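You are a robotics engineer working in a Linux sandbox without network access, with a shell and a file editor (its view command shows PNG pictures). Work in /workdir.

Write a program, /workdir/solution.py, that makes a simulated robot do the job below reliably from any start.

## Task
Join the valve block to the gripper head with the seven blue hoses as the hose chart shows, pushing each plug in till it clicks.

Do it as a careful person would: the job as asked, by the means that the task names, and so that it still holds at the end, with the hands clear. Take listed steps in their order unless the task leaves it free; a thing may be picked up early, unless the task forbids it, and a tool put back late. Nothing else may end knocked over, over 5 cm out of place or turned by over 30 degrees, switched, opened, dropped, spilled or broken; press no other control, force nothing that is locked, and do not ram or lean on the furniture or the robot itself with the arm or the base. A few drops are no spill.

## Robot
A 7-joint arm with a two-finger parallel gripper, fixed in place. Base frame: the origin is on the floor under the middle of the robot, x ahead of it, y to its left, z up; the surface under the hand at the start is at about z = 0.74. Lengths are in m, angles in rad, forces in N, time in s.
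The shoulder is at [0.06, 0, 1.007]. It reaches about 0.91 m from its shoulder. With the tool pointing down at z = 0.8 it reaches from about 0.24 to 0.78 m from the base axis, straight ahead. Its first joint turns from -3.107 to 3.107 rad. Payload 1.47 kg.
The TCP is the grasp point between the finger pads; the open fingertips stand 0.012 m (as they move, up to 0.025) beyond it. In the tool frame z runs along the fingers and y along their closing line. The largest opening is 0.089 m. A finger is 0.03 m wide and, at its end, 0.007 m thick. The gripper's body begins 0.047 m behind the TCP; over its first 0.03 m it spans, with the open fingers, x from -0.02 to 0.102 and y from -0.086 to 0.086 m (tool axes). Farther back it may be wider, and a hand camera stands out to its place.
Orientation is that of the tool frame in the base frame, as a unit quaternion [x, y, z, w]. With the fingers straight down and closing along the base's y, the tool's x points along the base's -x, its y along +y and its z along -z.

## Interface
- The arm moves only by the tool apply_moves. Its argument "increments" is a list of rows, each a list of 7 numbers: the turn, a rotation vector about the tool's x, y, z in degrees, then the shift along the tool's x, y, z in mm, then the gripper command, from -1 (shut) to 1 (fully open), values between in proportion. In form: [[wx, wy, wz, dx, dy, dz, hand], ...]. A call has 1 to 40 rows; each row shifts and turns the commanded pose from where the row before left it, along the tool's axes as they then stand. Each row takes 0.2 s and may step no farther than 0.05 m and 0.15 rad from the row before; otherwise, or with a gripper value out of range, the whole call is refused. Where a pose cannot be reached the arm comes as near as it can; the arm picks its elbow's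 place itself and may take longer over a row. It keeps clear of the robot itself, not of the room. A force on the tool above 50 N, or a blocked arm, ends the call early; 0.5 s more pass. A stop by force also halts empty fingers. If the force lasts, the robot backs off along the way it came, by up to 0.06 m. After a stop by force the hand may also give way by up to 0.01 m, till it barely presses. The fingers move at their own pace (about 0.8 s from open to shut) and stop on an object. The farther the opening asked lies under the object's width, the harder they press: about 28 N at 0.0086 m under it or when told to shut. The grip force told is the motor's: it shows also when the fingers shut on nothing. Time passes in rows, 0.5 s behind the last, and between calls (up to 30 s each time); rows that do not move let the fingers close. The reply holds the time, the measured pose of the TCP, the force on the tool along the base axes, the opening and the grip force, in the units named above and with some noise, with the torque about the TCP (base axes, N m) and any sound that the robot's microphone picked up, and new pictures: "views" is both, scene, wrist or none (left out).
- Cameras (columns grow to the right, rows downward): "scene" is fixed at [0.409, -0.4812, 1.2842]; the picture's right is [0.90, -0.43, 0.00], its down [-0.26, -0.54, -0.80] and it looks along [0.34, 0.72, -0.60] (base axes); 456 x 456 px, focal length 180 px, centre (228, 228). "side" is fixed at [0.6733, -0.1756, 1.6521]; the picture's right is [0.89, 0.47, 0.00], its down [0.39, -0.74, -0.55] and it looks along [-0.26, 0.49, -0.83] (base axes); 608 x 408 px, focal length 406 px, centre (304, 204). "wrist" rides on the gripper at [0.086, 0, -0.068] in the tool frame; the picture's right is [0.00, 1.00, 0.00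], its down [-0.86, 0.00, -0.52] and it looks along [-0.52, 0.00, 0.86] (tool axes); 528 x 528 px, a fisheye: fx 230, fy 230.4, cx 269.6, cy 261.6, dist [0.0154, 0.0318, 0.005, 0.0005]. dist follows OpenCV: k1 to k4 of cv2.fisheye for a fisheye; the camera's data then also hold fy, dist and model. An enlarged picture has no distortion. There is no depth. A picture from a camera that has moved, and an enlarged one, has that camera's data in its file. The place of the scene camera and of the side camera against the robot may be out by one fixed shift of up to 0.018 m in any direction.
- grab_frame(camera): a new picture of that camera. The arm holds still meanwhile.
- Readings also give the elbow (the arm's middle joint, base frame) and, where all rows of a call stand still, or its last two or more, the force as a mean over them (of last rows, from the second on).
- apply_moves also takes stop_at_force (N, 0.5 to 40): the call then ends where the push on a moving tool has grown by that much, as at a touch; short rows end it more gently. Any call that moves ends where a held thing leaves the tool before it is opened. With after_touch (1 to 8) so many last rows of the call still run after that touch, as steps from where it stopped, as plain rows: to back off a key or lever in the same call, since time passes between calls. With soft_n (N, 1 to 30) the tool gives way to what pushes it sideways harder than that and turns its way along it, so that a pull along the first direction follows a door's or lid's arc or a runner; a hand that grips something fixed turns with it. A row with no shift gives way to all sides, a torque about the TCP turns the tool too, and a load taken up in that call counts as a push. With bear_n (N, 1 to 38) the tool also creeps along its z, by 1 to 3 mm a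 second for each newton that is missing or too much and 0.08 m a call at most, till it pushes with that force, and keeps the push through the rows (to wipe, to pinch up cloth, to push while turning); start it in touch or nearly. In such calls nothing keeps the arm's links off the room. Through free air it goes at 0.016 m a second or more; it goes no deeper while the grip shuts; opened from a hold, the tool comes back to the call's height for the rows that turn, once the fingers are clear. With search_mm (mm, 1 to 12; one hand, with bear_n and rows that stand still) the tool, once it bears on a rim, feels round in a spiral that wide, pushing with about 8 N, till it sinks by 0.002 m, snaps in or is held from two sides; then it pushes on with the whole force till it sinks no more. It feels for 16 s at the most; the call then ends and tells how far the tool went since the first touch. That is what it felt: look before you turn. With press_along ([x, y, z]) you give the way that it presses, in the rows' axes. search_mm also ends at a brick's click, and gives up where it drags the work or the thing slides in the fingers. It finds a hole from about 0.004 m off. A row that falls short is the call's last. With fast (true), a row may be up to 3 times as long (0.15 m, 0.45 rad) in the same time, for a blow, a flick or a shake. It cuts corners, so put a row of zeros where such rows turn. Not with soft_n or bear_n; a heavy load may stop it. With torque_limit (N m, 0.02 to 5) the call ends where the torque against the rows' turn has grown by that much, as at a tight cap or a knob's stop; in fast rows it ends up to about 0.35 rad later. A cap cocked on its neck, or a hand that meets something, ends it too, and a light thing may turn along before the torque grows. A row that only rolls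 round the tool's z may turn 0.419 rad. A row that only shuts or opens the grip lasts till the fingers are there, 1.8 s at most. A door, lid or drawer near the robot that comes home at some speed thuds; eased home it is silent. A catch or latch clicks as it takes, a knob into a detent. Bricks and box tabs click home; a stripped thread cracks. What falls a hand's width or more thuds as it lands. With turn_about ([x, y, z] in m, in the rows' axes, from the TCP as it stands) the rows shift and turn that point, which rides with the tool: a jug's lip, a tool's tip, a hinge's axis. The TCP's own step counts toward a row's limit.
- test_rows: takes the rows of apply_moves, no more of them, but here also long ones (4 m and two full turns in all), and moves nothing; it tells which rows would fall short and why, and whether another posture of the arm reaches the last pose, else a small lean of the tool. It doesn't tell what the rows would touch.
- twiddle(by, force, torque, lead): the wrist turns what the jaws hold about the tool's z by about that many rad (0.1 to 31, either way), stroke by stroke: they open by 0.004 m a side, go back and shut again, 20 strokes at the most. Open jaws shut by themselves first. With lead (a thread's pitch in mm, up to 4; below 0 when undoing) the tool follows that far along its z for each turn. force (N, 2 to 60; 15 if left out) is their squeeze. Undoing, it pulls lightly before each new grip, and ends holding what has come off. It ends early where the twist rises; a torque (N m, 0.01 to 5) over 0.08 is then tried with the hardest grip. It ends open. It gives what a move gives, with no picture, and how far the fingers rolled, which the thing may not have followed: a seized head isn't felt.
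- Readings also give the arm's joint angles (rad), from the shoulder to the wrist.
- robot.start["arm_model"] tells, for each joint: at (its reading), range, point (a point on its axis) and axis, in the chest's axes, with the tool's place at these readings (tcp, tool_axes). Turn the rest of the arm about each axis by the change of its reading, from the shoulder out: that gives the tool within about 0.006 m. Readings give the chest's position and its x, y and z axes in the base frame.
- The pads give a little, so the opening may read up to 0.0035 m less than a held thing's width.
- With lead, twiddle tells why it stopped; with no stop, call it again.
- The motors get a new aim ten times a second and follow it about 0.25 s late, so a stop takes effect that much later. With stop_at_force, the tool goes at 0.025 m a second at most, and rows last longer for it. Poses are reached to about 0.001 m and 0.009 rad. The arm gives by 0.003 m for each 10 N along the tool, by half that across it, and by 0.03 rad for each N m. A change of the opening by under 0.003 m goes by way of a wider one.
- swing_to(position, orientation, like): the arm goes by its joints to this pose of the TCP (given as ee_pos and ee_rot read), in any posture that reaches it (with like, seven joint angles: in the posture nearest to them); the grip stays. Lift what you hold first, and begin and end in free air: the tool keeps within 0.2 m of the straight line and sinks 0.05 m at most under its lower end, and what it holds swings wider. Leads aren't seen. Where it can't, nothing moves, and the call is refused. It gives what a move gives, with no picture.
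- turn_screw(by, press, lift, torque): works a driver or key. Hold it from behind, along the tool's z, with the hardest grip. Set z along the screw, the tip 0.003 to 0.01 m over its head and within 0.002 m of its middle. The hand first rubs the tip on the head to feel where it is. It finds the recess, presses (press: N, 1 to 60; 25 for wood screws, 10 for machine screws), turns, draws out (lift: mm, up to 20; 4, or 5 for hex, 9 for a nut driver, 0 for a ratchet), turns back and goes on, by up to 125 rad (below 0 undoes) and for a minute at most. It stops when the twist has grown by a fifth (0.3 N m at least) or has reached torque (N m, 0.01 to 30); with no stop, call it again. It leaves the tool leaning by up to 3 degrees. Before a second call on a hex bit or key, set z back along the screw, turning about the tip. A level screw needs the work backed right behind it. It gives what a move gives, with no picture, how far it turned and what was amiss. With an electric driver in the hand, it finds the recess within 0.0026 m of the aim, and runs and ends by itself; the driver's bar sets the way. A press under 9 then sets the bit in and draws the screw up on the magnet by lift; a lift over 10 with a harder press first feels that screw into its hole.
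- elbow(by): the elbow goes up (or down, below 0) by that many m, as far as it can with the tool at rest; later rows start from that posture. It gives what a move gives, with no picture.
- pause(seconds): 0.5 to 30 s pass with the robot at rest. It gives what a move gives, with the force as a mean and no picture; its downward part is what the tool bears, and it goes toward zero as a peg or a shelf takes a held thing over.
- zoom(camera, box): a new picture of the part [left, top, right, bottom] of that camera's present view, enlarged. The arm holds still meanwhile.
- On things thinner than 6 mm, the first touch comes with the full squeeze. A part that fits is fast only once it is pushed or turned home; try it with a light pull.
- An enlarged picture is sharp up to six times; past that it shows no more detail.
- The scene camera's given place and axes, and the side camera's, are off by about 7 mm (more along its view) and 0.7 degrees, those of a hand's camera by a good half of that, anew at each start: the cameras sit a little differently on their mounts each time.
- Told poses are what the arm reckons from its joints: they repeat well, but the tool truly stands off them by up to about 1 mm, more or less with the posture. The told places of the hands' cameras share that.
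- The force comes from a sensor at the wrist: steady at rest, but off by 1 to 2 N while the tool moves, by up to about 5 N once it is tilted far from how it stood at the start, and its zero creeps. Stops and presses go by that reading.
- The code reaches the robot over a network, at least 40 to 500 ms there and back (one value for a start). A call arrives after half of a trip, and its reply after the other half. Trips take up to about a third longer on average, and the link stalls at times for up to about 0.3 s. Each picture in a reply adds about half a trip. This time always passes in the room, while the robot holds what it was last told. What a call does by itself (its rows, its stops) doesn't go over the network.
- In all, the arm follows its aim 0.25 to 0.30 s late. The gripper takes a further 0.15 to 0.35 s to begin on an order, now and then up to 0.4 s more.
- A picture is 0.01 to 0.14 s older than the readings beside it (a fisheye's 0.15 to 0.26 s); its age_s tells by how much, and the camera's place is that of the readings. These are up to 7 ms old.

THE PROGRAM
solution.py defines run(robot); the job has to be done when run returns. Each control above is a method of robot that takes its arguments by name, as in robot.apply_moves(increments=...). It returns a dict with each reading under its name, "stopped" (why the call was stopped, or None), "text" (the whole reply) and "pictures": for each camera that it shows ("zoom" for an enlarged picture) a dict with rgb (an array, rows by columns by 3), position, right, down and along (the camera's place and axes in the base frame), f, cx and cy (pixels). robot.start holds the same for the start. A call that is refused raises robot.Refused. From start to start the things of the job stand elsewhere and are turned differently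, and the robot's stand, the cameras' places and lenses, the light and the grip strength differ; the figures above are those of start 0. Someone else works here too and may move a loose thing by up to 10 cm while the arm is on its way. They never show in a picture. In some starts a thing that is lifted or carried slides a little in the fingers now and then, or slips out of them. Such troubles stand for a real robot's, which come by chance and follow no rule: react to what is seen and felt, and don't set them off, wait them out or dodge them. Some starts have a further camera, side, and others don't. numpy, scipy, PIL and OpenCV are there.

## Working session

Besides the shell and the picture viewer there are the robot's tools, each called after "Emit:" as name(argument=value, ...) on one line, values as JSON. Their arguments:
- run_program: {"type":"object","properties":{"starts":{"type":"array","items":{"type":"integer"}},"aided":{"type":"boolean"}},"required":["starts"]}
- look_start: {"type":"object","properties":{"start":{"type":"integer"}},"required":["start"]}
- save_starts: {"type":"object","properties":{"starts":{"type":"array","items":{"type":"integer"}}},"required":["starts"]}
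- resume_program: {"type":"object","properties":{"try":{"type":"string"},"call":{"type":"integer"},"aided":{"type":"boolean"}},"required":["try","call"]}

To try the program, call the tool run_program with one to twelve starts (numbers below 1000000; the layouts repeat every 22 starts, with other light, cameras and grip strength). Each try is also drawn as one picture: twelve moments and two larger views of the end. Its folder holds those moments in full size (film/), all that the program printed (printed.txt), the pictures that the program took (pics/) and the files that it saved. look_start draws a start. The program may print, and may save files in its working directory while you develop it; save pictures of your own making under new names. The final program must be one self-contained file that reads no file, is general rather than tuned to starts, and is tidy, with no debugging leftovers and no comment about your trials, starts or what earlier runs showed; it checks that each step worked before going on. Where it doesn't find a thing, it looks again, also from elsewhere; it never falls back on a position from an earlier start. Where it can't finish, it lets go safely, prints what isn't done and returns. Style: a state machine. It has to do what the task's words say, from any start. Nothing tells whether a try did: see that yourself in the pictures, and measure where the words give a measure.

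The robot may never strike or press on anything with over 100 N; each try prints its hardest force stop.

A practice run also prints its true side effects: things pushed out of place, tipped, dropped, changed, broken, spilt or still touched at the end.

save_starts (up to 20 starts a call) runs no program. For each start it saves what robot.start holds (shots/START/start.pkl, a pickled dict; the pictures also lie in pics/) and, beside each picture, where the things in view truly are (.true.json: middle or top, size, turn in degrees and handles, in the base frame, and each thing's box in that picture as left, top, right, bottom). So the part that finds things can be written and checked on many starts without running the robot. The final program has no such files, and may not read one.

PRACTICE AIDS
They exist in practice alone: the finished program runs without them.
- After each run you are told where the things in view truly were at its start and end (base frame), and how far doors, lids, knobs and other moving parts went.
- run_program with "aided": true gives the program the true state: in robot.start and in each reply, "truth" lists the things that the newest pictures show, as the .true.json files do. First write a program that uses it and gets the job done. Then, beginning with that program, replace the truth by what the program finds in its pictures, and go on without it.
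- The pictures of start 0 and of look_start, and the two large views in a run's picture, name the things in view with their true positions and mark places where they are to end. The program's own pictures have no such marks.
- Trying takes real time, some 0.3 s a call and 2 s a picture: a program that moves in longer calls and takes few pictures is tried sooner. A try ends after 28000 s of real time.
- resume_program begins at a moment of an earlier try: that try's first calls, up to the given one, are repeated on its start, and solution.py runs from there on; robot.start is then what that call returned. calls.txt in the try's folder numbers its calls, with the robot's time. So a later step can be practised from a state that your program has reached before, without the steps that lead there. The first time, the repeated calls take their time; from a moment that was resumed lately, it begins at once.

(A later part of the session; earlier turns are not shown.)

Emit:
run_program(starts=[4004,4005,4006,4007,4008,4009,4010,4011,4012,4013,4014])

```text
start 4004: the program ran to its end; ended at 1094 s after 650 calls; force stops 0; side effects: none; picture: runs/036_start4004/film.png
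truly, at the start (base frame, m): blue air hose middle [0.395, 0.197, 0.743]; hose plug middle [0.2, 0.389, 0.747], turned 45.0 degrees; hose plug middle [0.589, 0.003, 0.747], turned -135.0 degrees; blue air hose middle [0.313, 0.329, 0.743]; hose plug middle [0.116, 0.519, 0.747], turned 46.0 degrees; hose plug middle [0.509, 0.138, 0.747], turned -134.0 degrees; blue air hose middle [0.46, 0.234, 0.743]; hose plug middle [0.272, 0.432, 0.747], turned 43.0 degrees; hose plug middle [0.648, 0.035, 0.747], turned -136.0 degrees; blue air hose middle [0.458, 0.441, 0.743]; hose plug middle [0.275, 0.643, 0.747], turned 37.0 degrees; hose plug middle [0.648, 0.244, 0.747], turned -136.0 degrees; blue air hose middle [0.506, 0.285, 0.743]; hose plug middle [0.312, 0.479, 0.747], turned 45.0 degrees; hose plug middle [0.698, 0.09, 0.747], turned -135.0 degrees; blue air hose middle [0.566, 0.351, 0.744]
truly, at the end (base frame, m): blue air hose middle [0.55, 0.229, 0.762]; hose plug middle [0.526, 0.419, 0.788], turned -45.0 degrees; hose plug middle [0.71, 0.236, 0.788], turned -45.0 degrees; blue air hose middle [0.403, 0.369, 0.76]; hose plug middle [0.384, 0.561, 0.788], turned -45.0 degrees; hose plug middle [0.596, 0.349, 0.788], turned -45.0 degrees; blue air hose middle [0.557, 0.239, 0.765]; hose plug middle [0.497, 0.448, 0.788], turned -45.0 degrees; hose plug middle [0.766, 0.179, 0.788], turned -46.0 degrees; blue air hose middle [0.443, 0.383, 0.76]; hose plug middle [0.356, 0.589, 0.788], turned -45.0 degrees; hose plug middle [0.653, 0.292, 0.788], turned -46.0 degrees; blue air hose middle [0.528, 0.296, 0.767]; hose plug middle [0.441, 0.504, 0.788], turned -45.0 degrees; hose plug middle [0.738, 0.207, 0.788], turned -45.0 degrees; blue air hose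 middle [0.447, 0.359, 0.759]
Chart: 1-C, 2-A, 3-B, 4-F, 5-D, 6-G, 7-E
Trying anew: the fingers met something
All seven hoses are joined as the chart shows; every plug held a light pull.

start 4005: the program ran to its end; ended at 927 s after 628 calls; force stops 0; side effects: none; picture: runs/036_start4005/film.png
truly, at the start (base frame, m): blue air hose middle [0.257, -0.263, 0.743]; hose plug middle [0.441, -0.06, 0.747], turned -42.0 degrees; hose plug middle [0.073, -0.465, 0.747], turned 138.0 degrees; blue air hose middle [0.403, -0.159, 0.743]; hose plug middle [0.589, 0.042, 0.747], turned -43.0 degrees; hose plug middle [0.216, -0.358, 0.747], turned 137.0 degrees; blue air hose middle [0.293, -0.327, 0.743]; hose plug middle [0.477, -0.125, 0.747], turned -42.0 degrees; hose plug middle [0.108, -0.529, 0.747], turned 138.0 degrees; blue air hose middle [0.577, -0.263, 0.743]; hose plug middle [0.756, -0.056, 0.747], turned -41.0 degrees; hose plug middle [0.397, -0.469, 0.747], turned 139.0 degrees; blue air hose middle [0.4, -0.257, 0.743]; hose plug middle [0.572, -0.044, 0.747], turned -39.0 degrees; hose plug middle [0.227, -0.469, 0.747], turned 141.0 degrees; blue air hose middle [0.482, -0.317, 0.744]
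truly, at the end (base frame, m): blue air hose middle [0.335, -0.374, 0.763]; hose plug middle [0.526, -0.349, 0.788], turned -135.0 degrees; hose plug middle [0.342, -0.533, 0.788], turned -135.0 degrees; blue air hose middle [0.446, -0.255, 0.762]; hose plug middle [0.639, -0.236, 0.788], turned -135.0 degrees; hose plug middle [0.427, -0.448, 0.788], turned -135.0 degrees; blue air hose middle [0.346, -0.379, 0.766]; hose plug middle [0.554, -0.321, 0.788], turned -135.0 degrees; hose plug middle [0.285, -0.589, 0.788], turned -136.0 degrees; blue air hose middle [0.489, -0.27, 0.759]; hose plug middle [0.695, -0.179, 0.788], turned -135.0 degrees; hose plug middle [0.398, -0.476, 0.788], turned -135.0 degrees; blue air hose middle [0.392, -0.31, 0.76]; hose plug middle [0.582, -0.292, 0.788], turned -135.0 degrees; hose plug middle [0.37, -0.504, 0.788], turned -135.0 degrees; blue air hose middle [0.479, -0.224, 0.758]
Chart: 1-C, 2-A, 3-B, 4-F, 5-D, 6-G, 7-E
All seven hoses are joined as the chart shows; every plug held a light pull.

start 4006: the program ran to its end; ended at 922 s after 565 calls; force stops 0; side effects: none; picture: runs/036_start4006/film.png
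truly, at the start (base frame, m): blue air hose middle [0.247, -0.263, 0.743]; hose plug middle [0.436, -0.065, 0.747], turned -44.0 degrees; hose plug middle [0.053, -0.456, 0.747], turned 135.0 degrees; blue air hose middle [0.347, -0.19, 0.743]; hose plug middle [0.518, 0.023, 0.747], turned -38.0 degrees; hose plug middle [0.177, -0.404, 0.747], turned 144.0 degrees; blue air hose middle [0.293, -0.319, 0.743]; hose plug middle [0.478, -0.117, 0.747], turned -43.0 degrees; hose plug middle [0.106, -0.519, 0.747], turned 137.0 degrees; blue air hose middle [0.386, -0.273, 0.743]; hose plug middle [0.569, -0.07, 0.747], turned -42.0 degrees; hose plug middle [0.201, -0.475, 0.747], turned 138.0 degrees; blue air hose middle [0.348, -0.355, 0.743]; hose plug middle [0.539, -0.159, 0.747], turned -44.0 degrees; hose plug middle [0.158, -0.552, 0.747], turned 136.0 degrees; blue air hose middle [0.501, -0.302, 0.744]
truly, at the end (base frame, m): blue air hose middle [0.407, -0.295, 0.764]; hose plug middle [0.604, -0.271, 0.788], turned -135.0 degrees; hose plug middle [0.391, -0.483, 0.788], turned -135.0 degrees; blue air hose middle [0.362, -0.339, 0.763]; hose plug middle [0.547, -0.327, 0.788], turned -135.0 degrees; hose plug middle [0.335, -0.539, 0.788], turned -136.0 degrees; blue air hose middle [0.305, -0.39, 0.76]; hose plug middle [0.49, -0.384, 0.788], turned -135.0 degrees; hose plug middle [0.307, -0.568, 0.788], turned -135.0 degrees; blue air hose middle [0.435, -0.271, 0.758]; hose plug middle [0.632, -0.243, 0.788], turned -135.0 degrees; hose plug middle [0.42, -0.455, 0.788], turned -135.0 degrees; blue air hose middle [0.318, -0.416, 0.761]; hose plug middle [0.519, -0.356, 0.788], turned -135.0 degrees; hose plug middle [0.25, -0.625, 0.788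], turned -135.0 degrees; blue air hose middle [0.454, -0.304, 0.762]
Chart: 1-C, 2-A, 3-B, 4-F, 5-D, 6-G, 7-E
All seven hoses are joined as the chart shows; every plug held a light pull.

start 4007: the program ran to its end; ended at 869 s after 619 calls; force stops 0; side effects: none; picture: runs/036_start4007/film.png
truly, at the start (base frame, m): blue air hose middle [0.322, -0.124, 0.743]; hose plug middle [0.325, 0.149, 0.747], turned -1.0 degrees; hose plug middle [0.318, -0.398, 0.747], turned 179.0 degrees; blue air hose middle [0.344, 0.006, 0.743]; hose plug middle [0.344, 0.28, 0.747], turned 0.0 degrees; hose plug middle [0.344, -0.267, 0.747], turned 180.0 degrees; blue air hose middle [0.383, -0.06, 0.743]; hose plug middle [0.394, 0.213, 0.747], turned -3.0 degrees; hose plug middle [0.369, -0.333, 0.747], turned 177.0 degrees; blue air hose middle [0.358, 0.029, 0.745]; hose plug middle [0.302, 0.296, 0.747], turned 12.0 degrees; hose plug middle [0.403, -0.24, 0.747], turned -171.0 degrees; blue air hose middle [0.518, 0.081, 0.743]; hose plug middle [0.448, 0.343, 0.747], turned 15.0 degrees; hose plug middle [0.565, -0.185, 0.747], turned -163.0 degrees; blue air hose middle [0.484, 0.072, 0.744]
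truly, at the end (base frame, m): blue air hose middle [0.453, -0.063, 0.762]; hose plug middle [0.568, 0.105, 0.788], turned -90.0 degrees; hose plug middle [0.568, -0.195, 0.788], turned -90.0 degrees; blue air hose middle [0.465, -0.113, 0.767]; hose plug middle [0.568, 0.065, 0.788], turned -90.0 degrees; hose plug middle [0.568, -0.315, 0.788], turned -91.0 degrees; blue air hose middle [0.443, -0.115, 0.76]; hose plug middle [0.568, 0.025, 0.788], turned -90.0 degrees; hose plug middle [0.568, -0.235, 0.788], turned -90.0 degrees; blue air hose middle [0.457, 0.013, 0.763]; hose plug middle [0.568, 0.185, 0.788], turned -90.0 degrees; hose plug middle [0.568, -0.115, 0.788], turned -90.0 degrees; blue air hose middle [0.485, 0.055, 0.76]; hose plug middle [0.568, 0.265, 0.788], turned -90.0 degrees; hose plug middle [0.568, -0.155, 0.788], turned -90.0 degrees; blue air hose middle [0.447, 0.077, 0.759]
Chart: 1-C, 2-A, 3-B, 4-F, 5-D, 6-G, 7-E
All seven hoses are joined as the chart shows; every plug held a light pull.

start 4008: the program ran to its end; ended at 896 s after 557 calls; force stops 0; side effects: none; picture: runs/036_start4008/film.png
truly, at the start (base frame, m): blue air hose middle [0.184, -0.429, 0.743]; hose plug middle [0.372, -0.231, 0.747], turned -44.0 degrees; hose plug middle [-0.007, -0.624, 0.747], turned 138.0 degrees; blue air hose middle [0.291, -0.352, 0.746]; hose plug middle [0.447, -0.136, 0.747], turned -44.0 degrees; hose plug middle [0.257, -0.599, 0.747], turned -152.0 degrees; blue air hose middle [0.225, -0.462, 0.743]; hose plug middle [0.416, -0.265, 0.747], turned -44.0 degrees; hose plug middle [0.034, -0.657, 0.747], turned 136.0 degrees; blue air hose middle [0.394, -0.41, 0.743]; hose plug middle [0.617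, -0.254, 0.747], turned -47.0 degrees; hose plug middle [0.155, -0.538, 0.747], turned 107.0 degrees; blue air hose middle [0.24, -0.394, 0.743]; hose plug middle [0.421, -0.189, 0.747], turned -42.0 degrees; hose plug middle [0.057, -0.598, 0.747], turned 138.0 degrees; blue air hose middle [0.397, -0.433, 0.744]
truly, at the end (base frame, m): blue air hose middle [0.276, -0.511, 0.763]; hose plug middle [0.476, -0.469, 0.788], turned -135.0 degrees; hose plug middle [0.264, -0.681, 0.788], turned -135.0 degrees; blue air hose middle [0.38, -0.44, 0.774]; hose plug middle [0.589, -0.356, 0.788], turned -135.0 degrees; hose plug middle [0.293, -0.653, 0.788], turned -135.0 degrees; blue air hose middle [0.232, -0.534, 0.759]; hose plug middle [0.42, -0.525, 0.788], turned -135.0 degrees; hose plug middle [0.236, -0.709, 0.788], turned -135.0 degrees; blue air hose middle [0.321, -0.544, 0.759]; hose plug middle [0.505, -0.441, 0.788], turned -135.0 degrees; hose plug middle [0.208, -0.738, 0.788], turned -136.0 degrees; blue air hose middle [0.244, -0.554, 0.767]; hose plug middle [0.448, -0.497, 0.788], turned -135.0 degrees; hose plug middle [0.179, -0.766, 0.788], turned -135.0 degrees; blue air hose middle [0.364, -0.413, 0.76]
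Chart: 1-C, 2-A, 3-B, 4-F, 5-D, 6-G, 7-E
All seven hoses are joined as the chart shows; every plug held a light pull.

start 4009: the program ran to its end; ended at 941 s after 601 calls; force stops 0; side effects: none; picture: runs/036_start4009/film.png
truly, at the start (base frame, m): blue air hose middle [0.352, 0.016, 0.743]; hose plug middle [0.345, 0.289, 0.747], turned 1.0 degrees; hose plug middle [0.358, -0.258, 0.747], turned -179.0 degrees; blue air hose middle [0.405, 0.187, 0.743]; hose plug middle [0.414, 0.461, 0.747], turned -2.0 degrees; hose plug middle [0.394, -0.086, 0.747], turned 178.0 degrees; blue air hose middle [0.42, 0.062, 0.743]; hose plug middle [0.433, 0.335, 0.747], turned -3.0 degrees; hose plug middle [0.406, -0.211, 0.747], turned 177.0 degrees; blue air hose middle [0.469, 0.1, 0.743]; hose plug middle [0.477, 0.373, 0.747], turned -2.0 degrees; hose plug middle [0.46, -0.173, 0.747], turned 178.0 degrees; blue air hose middle [0.605, -0.028, 0.743]; hose plug middle [0.595, 0.245, 0.747], turned 2.0 degrees; hose plug middle [0.616, -0.302, 0.747], turned -178.0 degrees; blue air hose middle [0.569, 0.154, 0.744]
truly, at the end (base frame, m): blue air hose middle [0.497, -0.027, 0.762]; hose plug middle [0.618, 0.125, 0.788], turned -90.0 degrees; hose plug middle [0.618, -0.135, 0.788], turned -90.0 degrees; blue air hose middle [0.496, 0.177, 0.761]; hose plug middle [0.618, 0.325, 0.788], turned -90.0 degrees; hose plug middle [0.618, 0.025, 0.788], turned -90.0 degrees; blue air hose middle [0.513, -0.019, 0.768]; hose plug middle [0.618, 0.165, 0.788], turned -90.0 degrees; hose plug middle [0.618, -0.215, 0.788], turned -91.0 degrees; blue air hose middle [0.531, 0.035, 0.766]; hose plug middle [0.618, 0.245, 0.788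], turned -90.0 degrees; hose plug middle [0.618, -0.175, 0.788], turned -90.0 degrees; blue air hose middle [0.506, 0.034, 0.756]; hose plug middle [0.618, 0.205, 0.788], turned -90.0 degrees; hose plug middle [0.618, -0.095, 0.788], turned -91.0 degrees; blue air hose middle [0.531, 0.153, 0.763]
Chart: 1-C, 2-A, 3-B, 4-F, 5-D, 6-G, 7-E
All seven hoses are joined as the chart shows; every plug held a light pull.

start 4010: the program ran to its end; ended at 1335 s after 814 calls; force stops 0; side effects: none; picture: runs/036_start4010/film.png
truly, at the start (base frame, m): blue air hose middle [0.521, 0.064, 0.743]; hose plug middle [0.291, 0.212, 0.747], turned 53.0 degrees; hose plug middle [0.754, -0.078, 0.747], turned -122.0 degrees; blue air hose middle [0.333, 0.254, 0.745]; hose plug middle [0.183, 0.482, 0.747], turned 37.0 degrees; hose plug middle [0.509, 0.048, 0.747], turned -130.0 degrees; blue air hose middle [0.51, 0.116, 0.745]; hose plug middle [0.46, 0.105, 0.747], turned -123.0 degrees; hose plug middle [0.682, -0.057, 0.747], turned -140.0 degrees; blue air hose middle [0.359, 0.248, 0.744]; hose plug middle [0.145, 0.416, 0.747], turned 49.0 degrees; hose plug middle [0.587, 0.097, 0.747], turned -125.0 degrees; blue air hose middle [0.577, 0.23, 0.743]; hose plug middle [0.412, 0.444, 0.747], turned 50.0 degrees; hose plug middle [0.742, 0.012, 0.747], turned -142.0 degrees; blue air hose middle [0.469, 0.35, 0.744]
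truly, at the end (base frame, m): blue air hose middle [0.517, 0.179, 0.762]; hose plug middle [0.526, 0.349, 0.788], turned -45.0 degrees; hose plug middle [0.71, 0.165, 0.788], turned -45.0 degrees; blue air hose middle [0.403, 0.3, 0.76]; hose plug middle [0.384, 0.49, 0.788], turned -45.0 degrees; hose plug middle [0.596, 0.278, 0.788], turned -45.0 degrees; blue air hose middle [0.503, 0.208, 0.762]; hose plug middle [0.469, 0.405, 0.788], turned -45.0 degrees; hose plug middle [0.681, 0.193, 0.788], turned 135.0 degrees; blue air hose middle [0.523, 0.226, 0.774]; hose plug middle [0.441, 0.434, 0.788], turned -45.0 degrees; hose plug middle [0.738, 0.136, 0.788], turned -44.0 degrees; blue air hose middle [0.563, 0.177, 0.76]; hose plug middle [0.497, 0.377, 0.788], turned -45.0 degrees; hose plug middle [0.766, 0.108, 0.788], turned -45.0 degrees; blue air hose middle [0.445, 0.307, 0.763]
Chart: 1-C, 2-A, 3-B, 4-F, 5-D, 6-G, 7-E
Trying anew: the plug is not between the fingers
All seven hoses are joined as the chart shows; every plug held a light pull.

start 4011: the program ran to its end; ended at 1046 s after 597 calls; force stops 0; side effects: none; picture: runs/036_start4011/film.png
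truly, at the start (base frame, m): blue air hose middle [0.32, -0.145, 0.743]; hose plug middle [0.318, 0.128, 0.747], turned 0.0 degrees; hose plug middle [0.321, -0.419, 0.747], turned -180.0 degrees; blue air hose middle [0.303, -0.045, 0.743]; hose plug middle [0.301, 0.228, 0.747], turned 0.0 degrees; hose plug middle [0.303, -0.319, 0.747], turned -180.0 degrees; blue air hose middle [0.395, -0.18, 0.743]; hose plug middle [0.413, 0.093, 0.747], turned -8.0 degrees; hose plug middle [0.391, -0.453, 0.747], turned 180.0 degrees; blue air hose middle [0.376, -0.103, 0.743]; hose plug middle [0.393, 0.17, 0.747], turned -4.0 degrees; hose plug middle [0.356, -0.375, 0.747], turned 176.0 degrees; blue air hose middle [0.564, -0.263, 0.743]; hose plug middle [0.568, 0.011, 0.747], turned -3.0 degrees; hose plug middle [0.58, -0.535, 0.747], turned -175.0 degrees; blue air hose middle [0.494, -0.056, 0.744]
truly, at the end (base frame, m): blue air hose middle [0.478, -0.163, 0.771]; hose plug middle [0.568, 0.045, 0.788], turned -90.0 degrees; hose plug middle [0.568, -0.375, 0.788], turned -90.0 degrees; blue air hose middle [0.446, -0.024, 0.762]; hose plug middle [0.568, 0.125, 0.788], turned -90.0 degrees; hose plug middle [0.568, -0.175, 0.788], turned -90.0 degrees; blue air hose middle [0.447, -0.151, 0.759]; hose plug middle [0.568, 0.005, 0.788], turned -90.0 degrees; hose plug middle [0.568, -0.295, 0.788], turned -90.0 degrees; blue air hose middle [0.441, -0.202, 0.759]; hose plug middle [0.568, -0.075, 0.788], turned -90.0 degrees; hose plug middle [0.568, -0.335, 0.788], turned -90.0 degrees; blue air hose middle [0.467, -0.225, 0.761]; hose plug middle [0.568, -0.035, 0.788], turned 91.0 degrees; hose plug middle [0.568, -0.415, 0.788], turned 90.0 degrees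; blue air hose middle [0.48, -0.048, 0.765]
Chart: 1-C, 2-A, 3-B, 4-F, 5-D, 6-G, 7-E
All seven hoses are joined as the chart shows; every plug held a light pull.

start 4012: the program ran to its end; ended at 974 s after 633 calls; force stops 0; side effects: none; picture: runs/036_start4012/film.png
truly, at the start (base frame, m): blue air hose middle [0.275, 0.225, 0.743]; hose plug middle [0.08, 0.418, 0.747], turned 45.0 degrees; hose plug middle [0.468, 0.032, 0.747], turned -135.0 degrees; blue air hose middle [0.25, 0.305, 0.743]; hose plug middle [0.048, 0.489, 0.747], turned 47.0 degrees; hose plug middle [0.451, 0.119, 0.747], turned -133.0 degrees; blue air hose middle [0.336, 0.289, 0.743]; hose plug middle [0.136, 0.476, 0.747], turned 47.0 degrees; hose plug middle [0.535, 0.101, 0.747], turned -133.0 degrees; blue air hose middle [0.23, 0.494, 0.744]; hose plug middle [0.084, 0.721, 0.747], turned 39.0 degrees; hose plug middle [0.395, 0.284, 0.747], turned -127.0 degrees; blue air hose middle [0.301, 0.345, 0.743]; hose plug middle [0.097, 0.528, 0.747], turned 48.0 degrees; hose plug middle [0.504, 0.163, 0.747], turned -132.0 degrees; blue air hose middle [0.256, 0.493, 0.743]
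truly, at the end (base frame, m): blue air hose middle [0.387, 0.306, 0.761]; hose plug middle [0.384, 0.49, 0.788], turned -45.0 degrees; hose plug middle [0.568, 0.306, 0.788], turned -45.0 degrees; blue air hose middle [0.416, 0.311, 0.77]; hose plug middle [0.356, 0.519, 0.788], turned -45.0 degrees; hose plug middle [0.625, 0.25, 0.788], turned -46.0 degrees; blue air hose middle [0.385, 0.365, 0.772]; hose plug middle [0.3, 0.575, 0.788], turned -45.0 degrees; hose plug middle [0.596, 0.278, 0.788], turned -45.0 degrees; blue air hose middle [0.319, 0.423, 0.758]; hose plug middle [0.271, 0.603, 0.788], turned -45.0 degrees; hose plug middle [0.483, 0.391, 0.788], turned -43.0 degrees; blue air hose middle [0.346, 0.357, 0.759]; hose plug middle [0.328, 0.547, 0.788], turned -45.0 degrees; hose plug middle [0.54, 0.335, 0.788], turned -45.0 degrees; blue air hose middle [0.258, 0.447, 0.76]
Chart: 1-C, 2-A, 3-B, 4-F, 5-D, 6-G, 7-E
All seven hoses are joined as the chart shows; every plug held a light pull.

start 4013: the program ran to its end; ended at 914 s after 588 calls; force stops 0; side effects: none; picture: runs/036_start4013/film.png
truly, at the start (base frame, m): blue air hose middle [0.271, 0.221, 0.743]; hose plug middle [0.077, 0.414, 0.747], turned 45.0 degrees; hose plug middle [0.464, 0.027, 0.747], turned -135.0 degrees; blue air hose middle [0.224, 0.316, 0.743]; hose plug middle [0.009, 0.485, 0.747], turned 52.0 degrees; hose plug middle [0.438, 0.146, 0.747], turned -128.0 degrees; blue air hose middle [0.341, 0.261, 0.743]; hose plug middle [0.155, 0.461, 0.747], turned 43.0 degrees; hose plug middle [0.526, 0.059, 0.747], turned -137.0 degrees; blue air hose middle [0.306, 0.525, 0.743]; hose plug middle [0.107, 0.712, 0.747], turned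 47.0 degrees; hose plug middle [0.505, 0.336, 0.747], turned -133.0 degrees; blue air hose middle [0.291, 0.393, 0.743]; hose plug middle [0.095, 0.584, 0.747], turned 46.0 degrees; hose plug middle [0.49, 0.207, 0.747], turned -134.0 degrees; blue air hose middle [0.225, 0.447, 0.744]
truly, at the end (base frame, m): blue air hose middle [0.373, 0.351, 0.764]; hose plug middle [0.328, 0.547, 0.788], turned -45.0 degrees; hose plug middle [0.54, 0.335, 0.788], turned -45.0 degrees; blue air hose middle [0.414, 0.315, 0.767]; hose plug middle [0.356, 0.519, 0.788], turned -45.0 degrees; hose plug middle [0.625, 0.25, 0.788], turned -46.0 degrees; blue air hose middle [0.396, 0.3, 0.759]; hose plug middle [0.384, 0.49, 0.788], turned -45.0 degrees; hose plug middle [0.568, 0.306, 0.788], turned -45.0 degrees; blue air hose middle [0.304, 0.454, 0.76]; hose plug middle [0.215, 0.66, 0.788], turned -45.0 degrees; hose plug middle [0.511, 0.363, 0.788], turned -46.0 degrees; blue air hose middle [0.381, 0.367, 0.767]; hose plug middle [0.3, 0.575, 0.788], turned -45.0 degrees; hose plug middle [0.596, 0.278, 0.788], turned -46.0 degrees; blue air hose middle [0.261, 0.448, 0.76]
Chart: 1-C, 2-A, 3-B, 4-F, 5-D, 6-G, 7-E
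All seven hoses are joined as the chart shows; every plug held a light pull.

start 4014: the program ran to its end; ended at 898 s after 606 calls; force stops 0; side effects: none; picture: runs/036_start4014/film.png
truly, at the start (base frame, m): blue air hose middle [0.309, 0.315, 0.743]; hose plug middle [0.296, 0.588, 0.747], turned 3.0 degrees; hose plug middle [0.32, 0.042, 0.747], turned -177.0 degrees; blue air hose middle [0.362, 0.333, 0.743]; hose plug middle [0.362, 0.607, 0.747], turned 0.0 degrees; hose plug middle [0.36, 0.06, 0.747], turned 180.0 degrees; blue air hose middle [0.457, 0.177, 0.745]; hose plug middle [0.384, 0.44, 0.747], turned 14.0 degrees; hose plug middle [0.516, -0.09, 0.747], turned -166.0 degrees; blue air hose middle [0.408, 0.28, 0.743]; hose plug middle [0.402, 0.55, 0.747], turned 13.0 degrees; hose plug middle [0.419, 0.009, 0.747], turned -169.0 degrees; blue air hose middle [0.442, 0.197, 0.743]; hose plug middle [0.446, 0.466, 0.747], turned 13.0 degrees; hose plug middle [0.443, -0.072, 0.747], turned -170.0 degrees; blue air hose middle [0.47, 0.267, 0.745]
truly, at the end (base frame, m): blue air hose middle [0.464, 0.176, 0.769]; hose plug middle [0.568, 0.365, 0.788], turned -90.0 degrees; hose plug middle [0.568, -0.015, 0.788], turned -91.0 degrees; blue air hose middle [0.48, 0.355, 0.773]; hose plug middle [0.568, 0.565, 0.788], turned -90.0 degrees; hose plug middle [0.568, 0.145, 0.788], turned -90.0 degrees; blue air hose middle [0.441, 0.188, 0.759]; hose plug middle [0.568, 0.325, 0.788], turned -90.0 degrees; hose plug middle [0.568, 0.065, 0.788], turned -90.0 degrees; blue air hose middle [0.447, 0.25, 0.76]; hose plug middle [0.568, 0.405, 0.788], turned -90.0 degrees; hose plug middle [0.568,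 0.105, 0.788], turned -90.0 degrees; blue air hose middle [0.481, 0.236, 0.767]; hose plug middle [0.568, 0.445, 0.788], turned -90.0 degrees; hose plug middle [0.568, 0.025, 0.788], turned -90.0 degrees; blue air hose middle [0.449, 0.338, 0.759]
Chart: 1-C, 2-A, 3-B, 4-F, 5-D, 6-G, 7-E
All seven hoses are joined as the chart shows; every plug held a light pull.
```

```bash
cd /workdir && cmp solution.py tmp/final_036.py && echo same && wc solution.py && ls runs | tail -15
```

```text
same
 2075 11326 98307 solution.py
035_start3004
035_start3005
035_start3006
035_start3007
036_start4004
036_start4005
036_start4006
036_start4007
036_start4008
036_start4009
036_start4010
036_start4011
036_start4012
036_start4013
036_start4014
```

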